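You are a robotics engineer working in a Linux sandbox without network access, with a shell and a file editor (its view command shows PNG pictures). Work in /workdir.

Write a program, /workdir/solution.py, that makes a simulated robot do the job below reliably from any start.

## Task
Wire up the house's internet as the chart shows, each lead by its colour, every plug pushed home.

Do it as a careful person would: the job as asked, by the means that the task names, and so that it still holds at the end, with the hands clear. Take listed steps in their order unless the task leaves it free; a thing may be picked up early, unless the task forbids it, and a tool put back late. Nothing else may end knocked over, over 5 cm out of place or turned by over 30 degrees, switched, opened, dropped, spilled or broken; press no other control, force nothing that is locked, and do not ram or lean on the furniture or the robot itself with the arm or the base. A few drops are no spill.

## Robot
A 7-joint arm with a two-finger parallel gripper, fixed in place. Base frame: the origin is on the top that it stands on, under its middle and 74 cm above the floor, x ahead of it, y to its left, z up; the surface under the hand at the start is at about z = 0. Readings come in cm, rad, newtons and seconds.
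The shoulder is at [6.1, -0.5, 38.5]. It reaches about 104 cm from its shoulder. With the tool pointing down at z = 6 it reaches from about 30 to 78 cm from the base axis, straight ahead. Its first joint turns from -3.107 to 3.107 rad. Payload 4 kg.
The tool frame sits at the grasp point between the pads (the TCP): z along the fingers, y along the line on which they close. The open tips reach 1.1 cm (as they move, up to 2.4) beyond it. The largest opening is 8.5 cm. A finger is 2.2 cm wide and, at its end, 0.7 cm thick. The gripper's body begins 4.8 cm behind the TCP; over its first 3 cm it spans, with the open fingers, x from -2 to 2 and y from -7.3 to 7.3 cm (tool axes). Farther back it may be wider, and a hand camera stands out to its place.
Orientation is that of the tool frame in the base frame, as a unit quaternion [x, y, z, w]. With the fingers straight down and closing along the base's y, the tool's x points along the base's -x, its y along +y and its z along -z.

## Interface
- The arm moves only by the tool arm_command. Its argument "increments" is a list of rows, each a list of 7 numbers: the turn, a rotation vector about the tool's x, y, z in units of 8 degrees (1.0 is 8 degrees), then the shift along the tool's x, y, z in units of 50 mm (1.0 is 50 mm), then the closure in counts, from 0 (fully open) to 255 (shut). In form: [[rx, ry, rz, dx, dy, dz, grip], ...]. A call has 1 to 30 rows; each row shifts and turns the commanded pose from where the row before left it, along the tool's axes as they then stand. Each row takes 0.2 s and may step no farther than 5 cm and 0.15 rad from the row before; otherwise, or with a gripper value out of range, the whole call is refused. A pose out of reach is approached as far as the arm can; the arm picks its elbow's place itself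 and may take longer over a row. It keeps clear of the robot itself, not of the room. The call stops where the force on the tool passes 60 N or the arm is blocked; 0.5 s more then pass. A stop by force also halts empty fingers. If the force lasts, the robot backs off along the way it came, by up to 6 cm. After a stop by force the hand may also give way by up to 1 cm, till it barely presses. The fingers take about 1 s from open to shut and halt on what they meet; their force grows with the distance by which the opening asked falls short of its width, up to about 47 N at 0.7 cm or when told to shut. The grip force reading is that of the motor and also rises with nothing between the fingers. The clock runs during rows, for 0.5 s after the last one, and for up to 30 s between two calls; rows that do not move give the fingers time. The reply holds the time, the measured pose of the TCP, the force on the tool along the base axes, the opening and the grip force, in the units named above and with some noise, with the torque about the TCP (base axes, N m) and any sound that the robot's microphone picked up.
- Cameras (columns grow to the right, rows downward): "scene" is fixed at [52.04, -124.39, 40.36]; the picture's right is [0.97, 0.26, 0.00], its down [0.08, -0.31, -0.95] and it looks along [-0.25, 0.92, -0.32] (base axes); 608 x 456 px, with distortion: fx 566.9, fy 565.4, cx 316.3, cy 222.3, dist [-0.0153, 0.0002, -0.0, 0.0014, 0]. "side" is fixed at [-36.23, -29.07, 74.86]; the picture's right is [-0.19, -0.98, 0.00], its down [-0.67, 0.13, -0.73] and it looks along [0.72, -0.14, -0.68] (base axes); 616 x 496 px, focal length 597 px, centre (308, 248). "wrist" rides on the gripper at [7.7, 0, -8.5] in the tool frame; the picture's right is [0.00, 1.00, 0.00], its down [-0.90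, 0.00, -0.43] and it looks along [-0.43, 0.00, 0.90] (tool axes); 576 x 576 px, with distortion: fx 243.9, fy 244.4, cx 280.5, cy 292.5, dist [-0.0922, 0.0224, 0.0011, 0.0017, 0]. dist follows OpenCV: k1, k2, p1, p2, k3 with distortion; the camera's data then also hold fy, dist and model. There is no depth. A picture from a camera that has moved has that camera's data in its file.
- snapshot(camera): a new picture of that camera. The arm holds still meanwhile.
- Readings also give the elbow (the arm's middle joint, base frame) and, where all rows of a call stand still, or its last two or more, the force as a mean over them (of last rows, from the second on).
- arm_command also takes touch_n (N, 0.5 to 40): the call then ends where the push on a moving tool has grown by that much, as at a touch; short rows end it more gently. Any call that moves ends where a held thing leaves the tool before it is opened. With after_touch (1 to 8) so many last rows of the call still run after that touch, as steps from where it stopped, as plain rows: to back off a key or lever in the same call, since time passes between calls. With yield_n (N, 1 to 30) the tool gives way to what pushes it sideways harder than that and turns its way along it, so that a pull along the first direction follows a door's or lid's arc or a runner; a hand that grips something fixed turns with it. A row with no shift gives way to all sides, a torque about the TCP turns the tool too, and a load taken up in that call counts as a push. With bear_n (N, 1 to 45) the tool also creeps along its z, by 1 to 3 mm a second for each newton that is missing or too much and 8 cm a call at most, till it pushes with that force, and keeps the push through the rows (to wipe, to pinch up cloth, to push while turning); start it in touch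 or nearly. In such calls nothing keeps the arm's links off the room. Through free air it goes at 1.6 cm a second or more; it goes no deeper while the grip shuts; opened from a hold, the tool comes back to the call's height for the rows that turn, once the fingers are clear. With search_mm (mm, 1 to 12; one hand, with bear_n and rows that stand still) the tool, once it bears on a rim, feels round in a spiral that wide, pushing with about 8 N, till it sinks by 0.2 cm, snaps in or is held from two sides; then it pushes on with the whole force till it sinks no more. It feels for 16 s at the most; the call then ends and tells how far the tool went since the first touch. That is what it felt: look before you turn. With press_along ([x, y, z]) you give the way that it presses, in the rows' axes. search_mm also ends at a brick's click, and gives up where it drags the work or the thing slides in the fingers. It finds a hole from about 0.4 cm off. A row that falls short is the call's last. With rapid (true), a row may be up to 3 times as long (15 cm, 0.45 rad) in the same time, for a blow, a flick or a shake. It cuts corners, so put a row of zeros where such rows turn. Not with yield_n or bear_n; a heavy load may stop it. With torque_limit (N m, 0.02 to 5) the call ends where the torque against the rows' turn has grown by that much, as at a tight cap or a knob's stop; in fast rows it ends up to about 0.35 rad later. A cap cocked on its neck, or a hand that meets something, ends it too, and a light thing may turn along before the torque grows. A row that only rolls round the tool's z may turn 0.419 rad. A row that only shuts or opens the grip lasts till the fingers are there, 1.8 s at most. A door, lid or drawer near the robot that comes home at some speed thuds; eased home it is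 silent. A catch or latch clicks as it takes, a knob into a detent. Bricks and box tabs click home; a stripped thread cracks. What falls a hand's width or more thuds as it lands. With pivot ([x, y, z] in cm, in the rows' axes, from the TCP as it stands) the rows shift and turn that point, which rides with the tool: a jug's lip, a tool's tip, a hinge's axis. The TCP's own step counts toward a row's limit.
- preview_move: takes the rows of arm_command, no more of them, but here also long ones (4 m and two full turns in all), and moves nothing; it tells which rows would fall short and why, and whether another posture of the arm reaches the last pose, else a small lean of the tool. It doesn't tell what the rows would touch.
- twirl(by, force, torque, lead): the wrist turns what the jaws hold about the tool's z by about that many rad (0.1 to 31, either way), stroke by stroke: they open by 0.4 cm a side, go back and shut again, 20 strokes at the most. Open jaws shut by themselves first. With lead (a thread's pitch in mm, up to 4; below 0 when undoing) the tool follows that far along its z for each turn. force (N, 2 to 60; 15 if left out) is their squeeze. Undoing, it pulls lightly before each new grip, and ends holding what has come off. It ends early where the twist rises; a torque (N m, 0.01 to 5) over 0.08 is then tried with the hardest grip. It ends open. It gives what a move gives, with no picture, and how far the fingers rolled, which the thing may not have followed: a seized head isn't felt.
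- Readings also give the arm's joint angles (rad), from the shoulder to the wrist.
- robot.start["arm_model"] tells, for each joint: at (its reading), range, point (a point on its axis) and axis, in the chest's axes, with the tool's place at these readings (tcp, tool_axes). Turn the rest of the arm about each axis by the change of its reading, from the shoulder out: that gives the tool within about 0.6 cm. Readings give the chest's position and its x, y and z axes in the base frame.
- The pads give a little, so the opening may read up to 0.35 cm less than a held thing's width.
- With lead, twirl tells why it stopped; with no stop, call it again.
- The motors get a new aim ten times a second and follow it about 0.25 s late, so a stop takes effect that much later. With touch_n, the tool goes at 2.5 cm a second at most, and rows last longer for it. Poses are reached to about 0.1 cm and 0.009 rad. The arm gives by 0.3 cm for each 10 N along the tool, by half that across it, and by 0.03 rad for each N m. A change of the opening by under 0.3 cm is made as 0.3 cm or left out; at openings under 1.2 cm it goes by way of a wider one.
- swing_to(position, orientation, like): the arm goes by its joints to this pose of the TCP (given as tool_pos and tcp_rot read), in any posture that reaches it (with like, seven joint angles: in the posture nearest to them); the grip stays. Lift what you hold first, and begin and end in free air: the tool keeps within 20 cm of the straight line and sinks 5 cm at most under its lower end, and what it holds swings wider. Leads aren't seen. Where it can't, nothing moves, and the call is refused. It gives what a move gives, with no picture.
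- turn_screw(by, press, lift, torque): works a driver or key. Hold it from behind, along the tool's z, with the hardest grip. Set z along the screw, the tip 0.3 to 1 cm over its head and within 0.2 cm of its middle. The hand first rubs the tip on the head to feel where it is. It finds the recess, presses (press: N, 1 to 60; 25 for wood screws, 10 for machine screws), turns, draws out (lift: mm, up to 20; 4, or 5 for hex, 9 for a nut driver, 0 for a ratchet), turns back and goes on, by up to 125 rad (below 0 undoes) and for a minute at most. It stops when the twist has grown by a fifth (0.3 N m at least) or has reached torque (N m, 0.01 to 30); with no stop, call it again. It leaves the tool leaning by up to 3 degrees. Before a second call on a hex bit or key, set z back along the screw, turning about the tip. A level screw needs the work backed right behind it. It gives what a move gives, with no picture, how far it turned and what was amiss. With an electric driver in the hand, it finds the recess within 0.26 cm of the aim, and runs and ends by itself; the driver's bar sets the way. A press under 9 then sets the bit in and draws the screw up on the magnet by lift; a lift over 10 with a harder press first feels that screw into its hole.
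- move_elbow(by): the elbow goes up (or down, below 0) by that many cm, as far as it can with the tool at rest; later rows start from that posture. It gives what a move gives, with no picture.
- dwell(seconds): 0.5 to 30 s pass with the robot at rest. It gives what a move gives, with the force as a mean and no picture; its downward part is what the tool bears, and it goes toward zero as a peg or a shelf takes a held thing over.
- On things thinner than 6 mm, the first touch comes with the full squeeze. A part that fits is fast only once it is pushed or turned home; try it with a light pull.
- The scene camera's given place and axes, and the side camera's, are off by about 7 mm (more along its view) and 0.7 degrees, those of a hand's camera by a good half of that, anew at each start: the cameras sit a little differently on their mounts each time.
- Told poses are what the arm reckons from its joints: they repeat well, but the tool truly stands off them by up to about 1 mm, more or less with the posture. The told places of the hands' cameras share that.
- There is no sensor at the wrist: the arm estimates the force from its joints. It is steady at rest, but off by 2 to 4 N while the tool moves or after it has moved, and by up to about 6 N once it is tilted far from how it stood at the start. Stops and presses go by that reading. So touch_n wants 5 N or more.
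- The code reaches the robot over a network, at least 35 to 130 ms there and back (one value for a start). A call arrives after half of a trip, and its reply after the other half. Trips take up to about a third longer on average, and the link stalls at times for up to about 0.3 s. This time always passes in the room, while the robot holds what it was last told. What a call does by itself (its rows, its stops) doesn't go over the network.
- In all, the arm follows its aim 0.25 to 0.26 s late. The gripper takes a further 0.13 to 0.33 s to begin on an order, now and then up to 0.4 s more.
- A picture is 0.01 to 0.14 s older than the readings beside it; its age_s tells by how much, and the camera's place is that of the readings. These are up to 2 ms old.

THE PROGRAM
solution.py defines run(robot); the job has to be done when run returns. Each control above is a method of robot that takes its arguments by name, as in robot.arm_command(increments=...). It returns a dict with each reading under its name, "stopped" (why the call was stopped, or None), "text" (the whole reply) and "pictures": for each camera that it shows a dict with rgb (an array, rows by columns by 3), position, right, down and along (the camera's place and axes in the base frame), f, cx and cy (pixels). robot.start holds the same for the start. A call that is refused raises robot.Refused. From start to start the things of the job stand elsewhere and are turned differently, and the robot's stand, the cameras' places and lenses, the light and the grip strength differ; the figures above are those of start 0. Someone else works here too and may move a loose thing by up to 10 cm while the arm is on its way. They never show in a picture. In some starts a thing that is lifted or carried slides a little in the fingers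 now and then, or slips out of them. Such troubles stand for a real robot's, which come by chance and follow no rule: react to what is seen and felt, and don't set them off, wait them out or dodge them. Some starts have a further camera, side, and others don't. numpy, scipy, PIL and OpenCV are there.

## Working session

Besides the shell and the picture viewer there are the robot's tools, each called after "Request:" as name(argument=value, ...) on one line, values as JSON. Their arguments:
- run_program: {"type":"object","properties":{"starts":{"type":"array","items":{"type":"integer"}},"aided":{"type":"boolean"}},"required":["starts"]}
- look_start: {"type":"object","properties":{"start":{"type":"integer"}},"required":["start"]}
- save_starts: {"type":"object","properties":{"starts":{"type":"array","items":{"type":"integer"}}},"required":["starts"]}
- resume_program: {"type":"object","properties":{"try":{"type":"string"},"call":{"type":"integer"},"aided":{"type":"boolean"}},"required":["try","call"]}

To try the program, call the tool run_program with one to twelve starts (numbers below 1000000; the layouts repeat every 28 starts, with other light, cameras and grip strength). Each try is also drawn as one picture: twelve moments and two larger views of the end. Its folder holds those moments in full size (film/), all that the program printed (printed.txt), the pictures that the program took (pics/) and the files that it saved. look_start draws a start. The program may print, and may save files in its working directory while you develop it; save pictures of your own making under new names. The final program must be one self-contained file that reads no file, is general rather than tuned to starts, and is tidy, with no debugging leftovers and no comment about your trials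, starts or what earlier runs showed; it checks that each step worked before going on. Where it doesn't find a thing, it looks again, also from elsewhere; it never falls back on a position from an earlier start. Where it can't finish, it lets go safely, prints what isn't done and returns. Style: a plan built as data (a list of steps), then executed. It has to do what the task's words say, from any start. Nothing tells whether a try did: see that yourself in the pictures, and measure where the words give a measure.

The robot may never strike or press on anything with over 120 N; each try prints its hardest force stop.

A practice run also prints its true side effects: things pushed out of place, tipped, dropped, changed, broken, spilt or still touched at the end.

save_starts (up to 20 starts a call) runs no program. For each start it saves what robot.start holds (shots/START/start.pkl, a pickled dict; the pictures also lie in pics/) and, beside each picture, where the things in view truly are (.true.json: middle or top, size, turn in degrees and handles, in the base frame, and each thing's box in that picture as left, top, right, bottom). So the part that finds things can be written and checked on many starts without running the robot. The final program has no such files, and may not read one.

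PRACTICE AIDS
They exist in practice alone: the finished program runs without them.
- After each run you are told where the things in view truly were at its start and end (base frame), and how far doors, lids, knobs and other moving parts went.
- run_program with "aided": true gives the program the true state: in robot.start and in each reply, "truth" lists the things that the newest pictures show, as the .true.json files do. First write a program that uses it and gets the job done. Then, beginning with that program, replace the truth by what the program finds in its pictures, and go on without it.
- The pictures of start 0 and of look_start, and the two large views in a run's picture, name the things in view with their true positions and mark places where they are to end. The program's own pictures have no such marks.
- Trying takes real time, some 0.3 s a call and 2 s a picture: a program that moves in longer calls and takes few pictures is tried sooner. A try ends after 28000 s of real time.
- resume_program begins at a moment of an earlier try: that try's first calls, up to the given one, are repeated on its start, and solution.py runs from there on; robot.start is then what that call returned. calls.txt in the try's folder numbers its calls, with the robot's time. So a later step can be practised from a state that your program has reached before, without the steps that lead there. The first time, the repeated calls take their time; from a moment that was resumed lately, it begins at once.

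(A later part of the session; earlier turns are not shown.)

View /workdir/tmp/a.png

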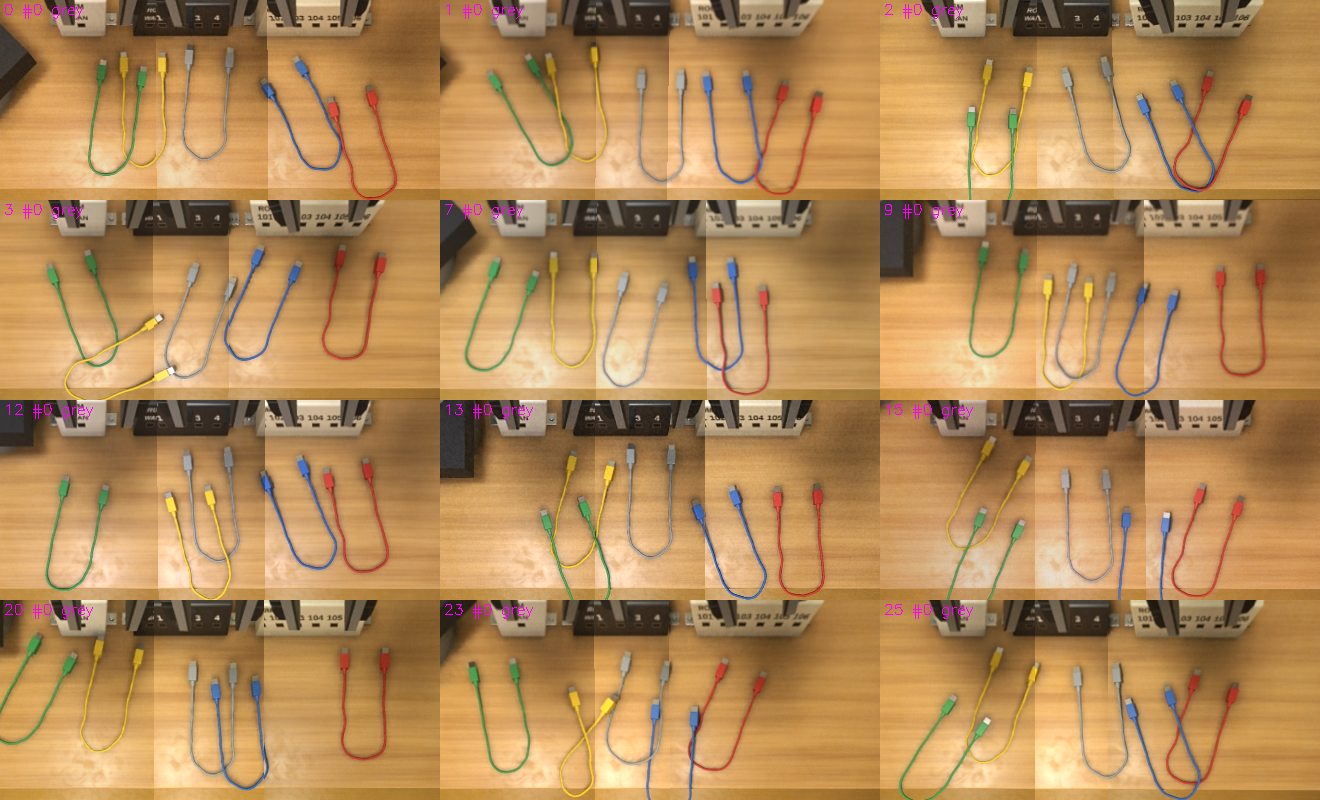

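```bash
cd /workdir; ls; wc -l src/*.py; cat build.sh; cat src/p1_base.py src/p3_arm.py
```

```text
ba0.py
body.py
build.sh
camlib.py
dev_head.py
ds.py
exlib.py
last.sh
lay.py
lg.sh
mont.py
pics
runs
shots
shots.py
show.py
solution.py
src
src_v1
start0
sumy.py
t_c.py
t_d.py
t_e.py
t_f.py
t_g.py
t_geo.py
t_h.py
t_j.py
t_k.py
t_l.py
t_m.py
t_n.py
t_o.py
t_row.py
tex0.py
tmp
tops.py
  158 src/p1_base.py
  207 src/p2_row.py
  182 src/p3_arm.py
  102 src/p4_site.py
  324 src/p5_leads.py
  110 src/p6_grips.py
  463 src/p7_job.py
 1546 total
#!/bin/bash
# development build: parts + harness + body
cat src/p[0-9]*.py dev_head.py ${1:-body.py} > solution.py && python -c "import ast;ast.parse(open('solution.py').read())"
"""Wire modem, router and room panel with five coloured leads, as the chart shows.

Lengths are in cm, angles in degrees unless a name says otherwise, and all places are in
the robot's base frame.  A frame is a 3 x 3 matrix whose columns are its axes.
"""
from dataclasses import dataclass
from itertools import islice

import cv2
import numpy as np
from scipy import ndimage
from scipy.optimize import least_squares
from scipy.spatial.transform import Rotation

UP = np.array([0.0, 0.0, 1.0])

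# ------------------------------------------------------------------ the equipment

SOCKET_Z = 3.45
SOCKET_PITCH = 3.3
BOX_DEPTH = 6.7


@dataclass(frozen=True)
class Box:
    """A device.  Places on its front are measured from its middle, to the right."""
    place: float        # of its middle along the row
    width: float
    height: float
    dark: bool
    sockets: dict       # label: place
    title: tuple        # text, place, height above the table


BOXES = {
    "modem": Box(-19.5, 8.8, 8.6, False, {"LAN": -0.05}, ("MODEM", -1.6, 7.5)),
    "router": Box(0.0, 18.7, 7.9, True,
                  {"WAN": -7.0, **{str(i + 1): -2.8 + SOCKET_PITCH * i for i in range(4)}},
                  ("ROUTER", -5.9, 6.8)),
    "rooms": Box(25.5, 20.6, 7.9, False,
                 {str(101 + i): -8.25 + SOCKET_PITCH * i for i in range(6)},
                 ("ROOMS", -6.8, 6.8)),
}

# A plug's own axes are forward, left and up, from the middle of its length.
NOSE_END, BODY_FRONT, BODY_REAR, BOOT_END = 2.55, 1.28, -1.55, -2.55
PLUG_WIDTH, PLUG_HEIGHT = 1.6, 1.4
BOOT_WIDTH, CABLE_WIDTH = 0.93, 0.45


class Trouble(Exception):
    """A step did not work out."""


# ------------------------------------------------------------------ geometry

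def unit(v):
    return v / np.linalg.norm(v, axis=-1, keepdims=True)


def heading(yaw):
    return np.array([np.cos(np.radians(yaw)), np.sin(np.radians(yaw)), 0.0])


def yaw_of(v):
    return float(np.degrees(np.arctan2(v[1], v[0])))


def wrap(angle):
    return (angle + 180.0) % 360.0 - 180.0


def turn(axis, angle):
    return Rotation.from_rotvec(np.radians(angle) * np.asarray(axis, float)).as_matrix()


def angle_between(frame_a, frame_b):
    return float(np.degrees(Rotation.from_matrix(frame_a.T @ frame_b).magnitude()))


def level_frame(yaw):
    """Axes forward, left and up."""
    return turn(UP, yaw)


def hand_frame(yaw, pitch=0.0, roll=0.0):
    """Fingers down, camera at the rear; pitch leans the hand back, roll to the right."""
    return (level_frame(yaw) @ turn([1, 0, 0], roll) @ turn([0, 1, 0], -pitch)
            @ np.diag([-1.0, 1.0, -1.0]))


class View:
    """A picture together with its camera."""

    def __init__(self, picture):
        self.rgb = np.asarray(picture["rgb"], np.uint8)
        self.told_place = np.array(picture["position"], float)
        axes = np.array([picture["right"], picture["down"], picture["along"]], float).T
        self.told_axes = Rotation.from_matrix(axes).as_matrix()
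        self.focal = np.array([picture["f"], picture.get("fy", picture["f"])], float)
        self.centre = np.array([picture["cx"], picture["cy"]], float)
        self.dist = np.array(picture.get("dist", np.zeros(5)), float)
        self.remount(np.zeros(6))

    def remount(self, error):
        """Correct the camera by a shift and a rotation vector in its own axes."""
        self.place = self.told_place + self.told_axes @ error[:3]
        self.axes = self.told_axes @ Rotation.from_rotvec(error[3:]).as_matrix()
        return self

    def project(self, points):
        local = (np.asarray(points, float) - self.place) @ self.axes
        depth = np.maximum(local[..., 2], 1e-3)
        x, y = np.clip(local[..., 0] / depth, -3, 3), np.clip(local[..., 1] / depth, -3, 3)
        k1, k2, p1, p2, k3 = self.dist
        r = x * x + y * y
        gain = 1 + r * (k1 + r * (k2 + r * k3))
        bent = np.stack([x * gain + 2 * p1 * x * y + p2 * (r + 2 * x * x),
                         y * gain + 2 * p2 * x * y + p1 * (r + 2 * y * y)], -1)
        return bent * self.focal + self.centre

    def rays(self, pixels):
        pixels = np.asarray(pixels, float)
        flat = ((pixels - self.centre) / self.focal).reshape(-1, 1, 2)
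        flat = cv2.undistortPointsIter(flat, np.eye(3), self.dist, None, None, (3, 30, 1e-9))
        local = np.c_[flat.reshape(-1, 2), np.ones(len(flat))]
        return unit(local @ self.axes.T).reshape(pixels.shape[:-1] + (3,))

    def on_level(self, pixels, z):
        """Where the rays through these pixels reach the height z."""
        rays = self.rays(pixels)
        return self.place + rays * ((z - self.place[2]) / rays[..., 2])[..., None]

    def sample(self, image, points, outside=0.0):
        """What an image of this view holds at a grid of points."""
        pixels = self.project(points).astype(np.float32)
        return cv2.remap(image, pixels[..., 0], pixels[..., 1], cv2.INTER_LINEAR,
                         borderMode=cv2.BORDER_CONSTANT, borderValue=(outside,) * 3)


def plane_grid(origin, across, down, columns, rows):
    """Points origin + column * across + row * down, by rows and columns."""
    return origin + np.asarray(columns)[None, :, None] * across + np.asarray(rows)[:, None, None] * down


def peak(score):
    """The highest value of a map and its column and row, to a fraction of a cell."""
    _, best, _, (x, y) = cv2.minMaxLoc(score)

    def refined(line, i):
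        if not 0 < i < len(line) - 1:
            return float(i)
        bend = line[i - 1] - 2 * line[i] + line[i + 1]
        return i + (0.5 * (line[i - 1] - line[i + 1]) / bend if bend < 0 else 0.0)

    return best, refined(score[y], x), refined(score[:, x], y)


# ------------------------------------------------------------------ the arm

SHOULDER = np.array([6.0, 0.0, 38.5])
HAND_LENGTH = 30.95             # from the wrist to the TCP
WRIST_REACH = (25.5, 73.0)      # from the shoulder
WRIST_TWIST = 160.0
CAMERA = np.array([7.7, 0.0, -8.5])
CAMERA_TILT = 25.5
TIP = 2.4                       # how far the nearly shut fingers reach beyond the TCP
OPEN, SHUT = 0, 255


def grip_for(opening):
    return int(np.interp(opening, [0.0, 0.88, 1.52, 2.15, 3.0, 3.52, 5.25, 8.5],
                         [255, 230, 210, 190, 165, 150, 100, 0]))


@dataclass(frozen=True)
class Pose:
    place: np.ndarray
    frame: np.ndarray

    def __matmul__(self, inner):
        return Pose(self.place + self.frame @ inner.place, self.frame @ inner.frame)

    def inverse(self):
        return Pose(-self.frame.T @ self.place, self.frame.T)

    def shifted(self, by):
        return Pose(self.place + by, self.frame)

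    def at_height(self, z):
        return self.shifted((z - self.place[2]) * UP)

    def points(self, local):
        return self.place + np.asarray(local, float) @ self.frame.T

    def local(self, points):
        return (np.asarray(points, float) - self.place) @ self.frame


def wrist_of(hand):
    return hand.place - HAND_LENGTH * hand.frame[:, 2]


def within_reach(hand, margin=0.0):
    return WRIST_REACH[0] + margin <= np.linalg.norm(wrist_of(hand) - SHOULDER) <= WRIST_REACH[1] - margin


def drawn_in(hand):
    """The nearest pose at the same height that the arm reaches."""
    arm = wrist_of(hand) - SHOULDER
    least, most = np.sqrt(np.maximum(np.square(WRIST_REACH) - arm[2] ** 2, 0))
    spread = np.hypot(*arm[:2])
    return hand.shifted(arm * [1, 1, 0] * (np.clip(spread, least + 0.01, most - 0.01) / spread - 1))


def between(start, goal, spacing=6.0):
    """Poses along the straight way to a goal, the goal included."""
    swing = Rotation.from_matrix(start.frame.T @ goal.frame).as_rotvec()
    count = int(max(np.linalg.norm(goal.place - start.place), 25 * np.linalg.norm(swing)) / spacing) + 1
    return [Pose(start.place + (goal.place - start.place) * share,
                 start.frame @ Rotation.from_rotvec(swing * share).as_matrix())
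            for share in np.arange(1, count + 1) / count]


def hand_outline(opening):
    """Points on the outside of the gripper and its camera, in the tool frame."""
    half = opening / 2
    levels = [(1.1, half + 0.7, 0.0), (1.1, half + 1.2, 0.8), (1.1, half + 1.4, 3.0),
              (1.35, half + 2.6, 4.3), (1.95, half + 2.6, 5.2), (1.35, half + 4.2, 6.5),
              (1.95, half + 2.0, 7.5), (1.2, 6.9, 9.0), (3.75, 3.75, 10.0)]
    points = [(sx * x, sy * y, TIP - up) for x, y, up in levels for sx in (-1, 1) for sy in (-1, 1)]
    points += [(x, y, z) for x, z in ((9.8, -8.0), (-6.0, -7.5)) for y in (-2.5, 2.5)]
    return np.array(points)


class Arm:
    """Straight moves of the hand, and its camera."""

    def __init__(self, robot):
        self.robot = robot
        self.grip = OPEN
        self.mount = np.zeros(6)
        self.read(robot.start)
        self.aim = self.pose

    def read(self, reply):
        self.pose = Pose(np.array(reply["tool_pos"], float),
                         Rotation.from_quat(reply["tcp_rot"]).as_matrix())
        self.force = np.array(reply["force"], float)
        self.width = reply["width"]
        self.joints = reply["joint angles"]
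        self.elbow = np.array(reply["elbow"], float)
        self.stopped = reply["stopped"]
        self.text = reply["text"]
        if self.stopped or "out of reach" in self.text:
            self.aim = self.pose

    def rows(self, start, goals, step):
        """Rows along straight lines through the goals, slowing down before the last."""
        rows = []
        for goal in goals:
            shift = goal.place - start.place
            swing = Rotation.from_matrix(start.frame.T @ goal.frame).as_rotvec()
            count = max(np.linalg.norm(shift) / step, np.linalg.norm(swing) / min(0.14, 0.05 * step))
            shares = [1.0] * max(1, int(np.ceil(count)))
            if goal is goals[-1] and count > 1 and step > 1:
                shares += [0.5, 0.15]
            done = 0.0
            for share in np.array(shares) / sum(shares):
                frame = start.frame @ Rotation.from_rotvec(swing * done).as_matrix()
                row = [*np.degrees(swing * share) / 8, *frame.T @ shift * share / 5]
                rows.append([float(value) for value in row] + [self.grip])
                done += share
            start = goal
        return rows

    def steer(self, *goals, step=4.0, **options):
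        """Lead the commanded pose through the goals; False if the arm was stopped."""
        rows = self.rows(self.aim, goals, step)
        self.aim = goals[-1]
        for first in range(0, len(rows), 30):
            self.read(self.robot.arm_command(increments=rows[first:first + 30], **options))
            if self.stopped:
                return False
        return True

    def is_at(self, goal, within):
        return (np.linalg.norm(self.pose.place - goal.place) < within
                and angle_between(self.pose.frame, goal.frame) < 4 * within + 0.2)

    def move(self, *goals, step=4.0, within=0.5, **options):
        """Go through free air, and close in on the last goal."""
        for _ in range(4):
            self.aim = self.pose
            if not self.steer(*goals, step=step, **options):
                raise Trouble(f"the arm was stopped on its way: {self.stopped}")
            if self.is_at(goals[-1], within):
                return
            goals, step = goals[-1:], min(step, 2.0)
        if not self.is_at(goals[-1], 2 * within + 0.1):
            raise Trouble("the arm does not reach the place")

    def can_follow(self, *goals):
        rows = self.rows(self.pose, goals, 400.0)
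        return "would fall short" not in self.robot.preview_move(increments=rows)

    def swing(self, goal):
        """Go to a pose by the joints, ending with the elbow up and the wrist unwound."""
        azimuth = np.radians(yaw_of(goal.place - SHOULDER))
        wrist = np.radians(wrap(yaw_of(-goal.frame[:, 0]) - np.degrees(azimuth) - 180))
        self.read(self.robot.swing_to(
            position=goal.place.tolist(), orientation=Rotation.from_matrix(goal.frame).as_quat().tolist(),
            like=[float(azimuth), 0.4, 0.0, 1.4, 0.0, 1.3, float(wrist)]))
        self.aim = self.pose

    def raise_elbow(self):
        """Bring the elbow back on top if it has drifted to one side."""
        across = unit(np.cross(UP, wrist_of(self.pose) - SHOULDER))
        if abs((self.elbow - SHOULDER) @ across) > 8.0:
            log("  elbow", (self.elbow - SHOULDER) @ across, np.array(self.joints))  # DEV
            self.read(self.robot.move_elbow(by=20))
            log("     ->", (self.elbow - SHOULDER) @ across, np.array(self.joints))  # DEV
            self.aim = self.pose

    def set_jaws(self, grip):
        self.grip = grip
        self.read(self.robot.arm_command(increments=[[0, 0, 0, 0, 0, 0, grip]]))

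    def look(self):
        picture = self.robot.snapshot(camera="wrist")["pictures"]["wrist"]
        return View(picture).remount(self.mount)


def camera_pose(target, yaw, pitch, roll, distance, aside=0.0):
    """The hand's pose that has a target in its picture, so many degrees above the middle."""
    frame = hand_frame(yaw, pitch, roll)
    tilt = np.radians(CAMERA_TILT - aside)
    return Pose(target - frame @ (CAMERA + distance * np.array([-np.sin(tilt), 0, np.cos(tilt)])), frame)
```

```bash
cd /workdir; cat src/p4_site.py src/p6_grips.py
```

```text
# ------------------------------------------------------------------ surveying the site

TRAVEL_Z = 40.0
# Close looks at the sockets: place along the row, then the hand's yaw, pitch and roll.
SURVEY_LOOKS = [(-18, 0, 35, 0), (-15, 25, 30, -10), (-9, -20, 35, 12), (-2, 25, 35, 0),
                (2, -25, 22, -12), (11, 10, 30, 15), (19, -10, 35, -15), (25, 15, 30, -15),
                (25, -30, 30, 0), (29, -15, 25, -22)]


class Site:
    """The row of devices.  Its own axes are along the row, inward and up, from the router's foot."""

    def __init__(self, fronts):
        self.fronts = fronts
        router = fronts["router"]
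        self.yaw = router.yaw
        self.pose = Pose(router.foot, level_frame(self.yaw - 90))
        self.wood = None

    def device_shapes(self):
        return [self.pose.points([(box.place + side * (box.width / 2 + 0.2), inward, z) for side in (-1, 0, 1)
                                  for inward in (-0.2, BOX_DEPTH) for z in (0, box.height + 0.1)])
                for box in BOXES.values()]

    def hand(self, along, inward, z, yaw=0.0, pitch=0.0):
        return Pose(self.pose.points([along, inward, z]), hand_frame(self.yaw + yaw, pitch))

    def seat(self, socket):
        """The pose of a plug that is home in this socket."""
        front = self.fronts[socket[0]]
        return Pose(front.socket(socket[1]) - BODY_FRONT * front.inward, level_frame(front.yaw))

    def clearance(self, points):
        """How far points stay from the devices and from the chart that leans back behind them."""
        along, inward, z = np.moveaxis(self.pose.local(points), -1, 0)
        gaps = [BOX_DEPTH + 0.2 * z - inward]
        for box in BOXES.values():
            gaps.append(np.max([np.abs(along - box.place) - box.width / 2, -inward, z - box.height], axis=0))
        return np.min(gaps, axis=0)

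    def turn_of(self, hand):
        """How far the hand is turned to the left from facing the devices."""
        return wrap(yaw_of(-hand.frame[:, 0]) - self.yaw - 40) + 40

    def admits(self, hand, opening, margin=0.15, floor=-0.08):
        """Whether the arm reaches this pose with the hand clear of the equipment and above a floor."""
        wrist = wrist_of(hand)
        twist = wrap(self.yaw - yaw_of(wrist - SHOULDER) - 90) + self.turn_of(hand) - 90
        if not (within_reach(hand) and self.pose.local(wrist)[1] < 4.0
                and abs(twist) < WRIST_TWIST and -110 < self.turn_of(hand) < 145):
            return False
        outline = hand.points(hand_outline(opening))
        return self.clearance(outline).min() > margin and outline[:, 2].min() > floor


def rough_rows(robot, arm):
    """Sightings of the row, first by the fixed cameras, then from above by the hand's."""
    for camera in ("side", "scene"):
        if camera in robot.start["pictures"]:
            yield find_row(View(robot.start["pictures"][camera]))
    for radius in (45, 35, 55):
        for azimuth in (-65, -20, 25, -100, 70):
            arm.swing(Pose(SHOULDER * [1, 1, 0] + radius * heading(azimuth) + TRAVEL_Z * UP,
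                           hand_frame(azimuth + 100, 10)))
            yield find_row(arm.look())


def locate_row(robot, arm):
    """The devices' fronts, seen by the hand's camera from a safe distance."""
    for rough in filter(None, rough_rows(robot, arm)):
        site = Site(row_at(*rough))
        above = site.hand(0, -18, TRAVEL_Z)
        arm.swing(above)
        arm.move(site.hand(0, -17, 24, pitch=25))
        view = arm.look()
        found = match_row(view, *rough, reach=8.0)
        if found:
            fronts = {name: match_front(view, front, 1.2, 0, 0.1) for name, front in row_at(*found).items()}
            if min(front.match for front in fronts.values()) > 0.35:
                return fronts
        arm.move(above)
    raise Trouble("the modem, router and room panel were not found")


def survey(robot, arm):
    """Measure the sockets' places, and how the hand's camera sits on its mount."""
    arm.move(arm.pose.at_height(TRAVEL_Z))
    fronts = locate_row(robot, arm)
    site, views = Site(fronts), []
    for distance in (20, 22, 18):
        for along, yaw, pitch, roll in SURVEY_LOOKS:
            hand = camera_pose(site.pose.points([along, 0, SOCKET_Z]), site.yaw + yaw, pitch, roll, distance)
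            if site.admits(hand, 8.5, margin=1.0) and within_reach(hand, 1.0):
                arm.move(hand.shifted(-3 * fronts["router"].inward), hand)
                views.append(arm.look())
        for reach in (1.1, 0.4, 0.25):
            fronts, arm.mount, counts = adjust(views, fronts, arm.mount, reach)
        if counts["modem"] >= 2 and min(counts["router"], counts["rooms"]) >= 8:
            return Site(fronts)
    raise Trouble("the sockets could not be measured")


# ------------------------------------------------------------------ choosing a grip

@dataclass(frozen=True, eq=False)
class Grip:
    """A way to hold a lead: the hand's pose in its plug's axes, and the jaws' widths."""
    part: str
    hand: Pose
    width: float
    opening: float
    cost: float
    inserts: bool = False


def make_grip(part, width, opening, forward, tip_z, pitch=0.0, roll=0.0, yaw=0.0, cost=0.0, inserts=False):
    """A grip with the fingertips so far forward and, with the plug lying flat, so high."""
    frame = hand_frame(yaw, pitch, roll)
    droop = 1.1 * abs(frame[2, 0]) + (opening / 2 + 0.7) * abs(frame[2, 1])
    rise = max(tip_z, droop + (0.12 if roll == 0 else -0.04)) - PLUG_HEIGHT / 2
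    tips = np.array([forward, -rise * np.tan(np.radians(roll)) * np.cos(np.radians(yaw)), rise])
    return Grip(part, Pose(tips - TIP * frame[:, 2], frame), width, opening, cost, inserts)


def plug_grips():
    grips = []
    for opening, tight in ((2.7, 0.0), (2.1, 0.1)):
        for pitch in (10, 20, 30, 38):
            for tip_z, high in ((0.4, 0.0), (0.58 + 1.1 * np.sin(np.radians(min(pitch, 20))), 0.05)):
                grips.append(make_grip("body", PLUG_WIDTH, opening, -0.45 + pitch / 150, tip_z, pitch,
                                       cost=tight + high + ((pitch - 10) / 40) ** 2, inserts=True))
    for roll in (0, 8, -8, 14, -14, 18, -18, -21, -23, -25):
        grips.append(make_grip("boot", BOOT_WIDTH, 1.9 if abs(roll) < 10 else 1.45, -2.75, 0.4, roll=roll,
                               cost=1.0 + (roll / 35) ** 2, inserts=True))
    for yaw in (0, 180):
        for pitch in (0, 25, -20):
            lean = abs(pitch) / 100
            grips += [make_grip("body", PLUG_WIDTH, 2.4, forward, 0.7, pitch, yaw=yaw, cost=lean)
                      for forward in (-1.8, -0.3, 1.4)]
            grips.append(make_grip("nose", 1.17, 1.8, 2.5, 0.55, pitch, yaw=yaw, cost=0.3 + lean))
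            grips.append(make_grip("boot", BOOT_WIDTH, 1.6, -2.8, 0.3, pitch, yaw=yaw, cost=0.2 + lean))
        grips += [make_grip("boot", BOOT_WIDTH, 1.45, -2.75, 0.4, roll=roll, yaw=yaw, cost=0.5)
                  for roll in (-25, -15, 15, 25)]
    return grips


GRIPS = plug_grips()


def cable_grips(plug, cable):
    """Grips on the cable behind a plug."""
    grips = []
    for i in range(4, len(cable) - 2, 2):
        tips = np.r_[cable[i, :2], max(cable[i, 2] - 0.8, 0.08)]
        for yaw in yaw_of(cable[i - 2] - cable[i + 2]) + np.array([0, 180]):
            hand = Pose(tips + TIP * UP, hand_frame(yaw))
            grips.append(Grip("cable", plug.inverse() @ hand, CABLE_WIDTH, 1.8, 0.5 + 0.02 * i))
    return grips


def lattice(*axes):
    return np.stack(np.meshgrid(*axes), axis=-1).reshape(-1, len(axes))


class Clutter:
    """What pictures from several sides show of other cables and plugs round one plug."""

    def __init__(self, sights, colour, plug, seated):
        self.cable = trace_cable(sights, colour, plug)
        self.seated = seated
        self.layers = []
        for sight in sights:
            nose, body = (ndimage.binary_dilation(np.any([hull_mask(sight.view, plug.points(shape)) for shape in shapes],
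                                                         axis=0), iterations=2)
                          for shapes in ([NOSE_SHAPE], [BODY_SHAPE, BOOT_SHAPE]))
            hides_below = np.zeros(nose.shape, np.float32)
            for point, pixel in zip(self.cable, sight.view.project(self.cable).round().astype(int).tolist()):
                cv2.circle(hides_below, pixel, 8, point[2] + 0.2, -1)
            hides_below[nose | body] = plug.place[2] + 0.5
            shown = np.dstack([sight.colour[name] * (hides_below == 0 if name == colour else ~nose if name == "grey" else 1)
                               for name in COLOURS])
            hides_below[shown.sum(axis=2) + nose * sight.colour["grey"] + sight.fingers + sight.pale > 0.55] = np.inf
            self.layers.append((sight.view, np.pad(shown, ((1, 1), (1, 1), (0, 0))),
                                np.pad(hides_below, 1, constant_values=np.inf)))

    def fill(self, points):
        """How surely each point lies in something: no picture sees past it, and two agree on its colour."""
        closed, votes = True, 0.0
        for view, shown, hides_below in self.layers:
            columns, rows = np.clip(view.project(points).round().astype(int) + 1, 0,
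                                    np.array(hides_below.shape[::-1]) - 1).T
            closed = closed & (points[:, 2] < hides_below[rows, columns])
            votes = votes + shown[rows, columns]
        fill = closed * np.clip(votes.max(axis=1) - 0.8, 0, 1)
        for plug in self.seated:
            fill[np.all(np.abs(plug.local(points)) < [2.6, 0.9, 0.8], axis=1)] = 3.0
        return fill

    def against(self, hand, grip):
        """About how many cables are in the way of the open fingers."""
        across = np.arange(0.1, grip.opening / 2 + 0.9, 0.2)
        local = lattice(np.linspace(-1.1, 1.1, 6), np.r_[-across, across], TIP - np.arange(0.3, 5.0, 0.25))
        weights = np.where(local[:, 2] < TIP - 1.3, 0.5, np.abs(local[:, 1]) > grip.width / 2)
        return float(weights @ self.fill(hand.points(local))) / 25

    def over(self, plug):
        """About how many cables lie or hang over a plug."""
        column = lattice(np.arange(-2.6, 2.8, 0.25), np.linspace(-1.0, 1.0, 7), np.arange(0.45, 4.5, 0.25))
        level = Pose(plug.place, level_frame(yaw_of(plug.frame[:, 0])))
        return float(self.fill(level.points(column)).sum()) / 100
```

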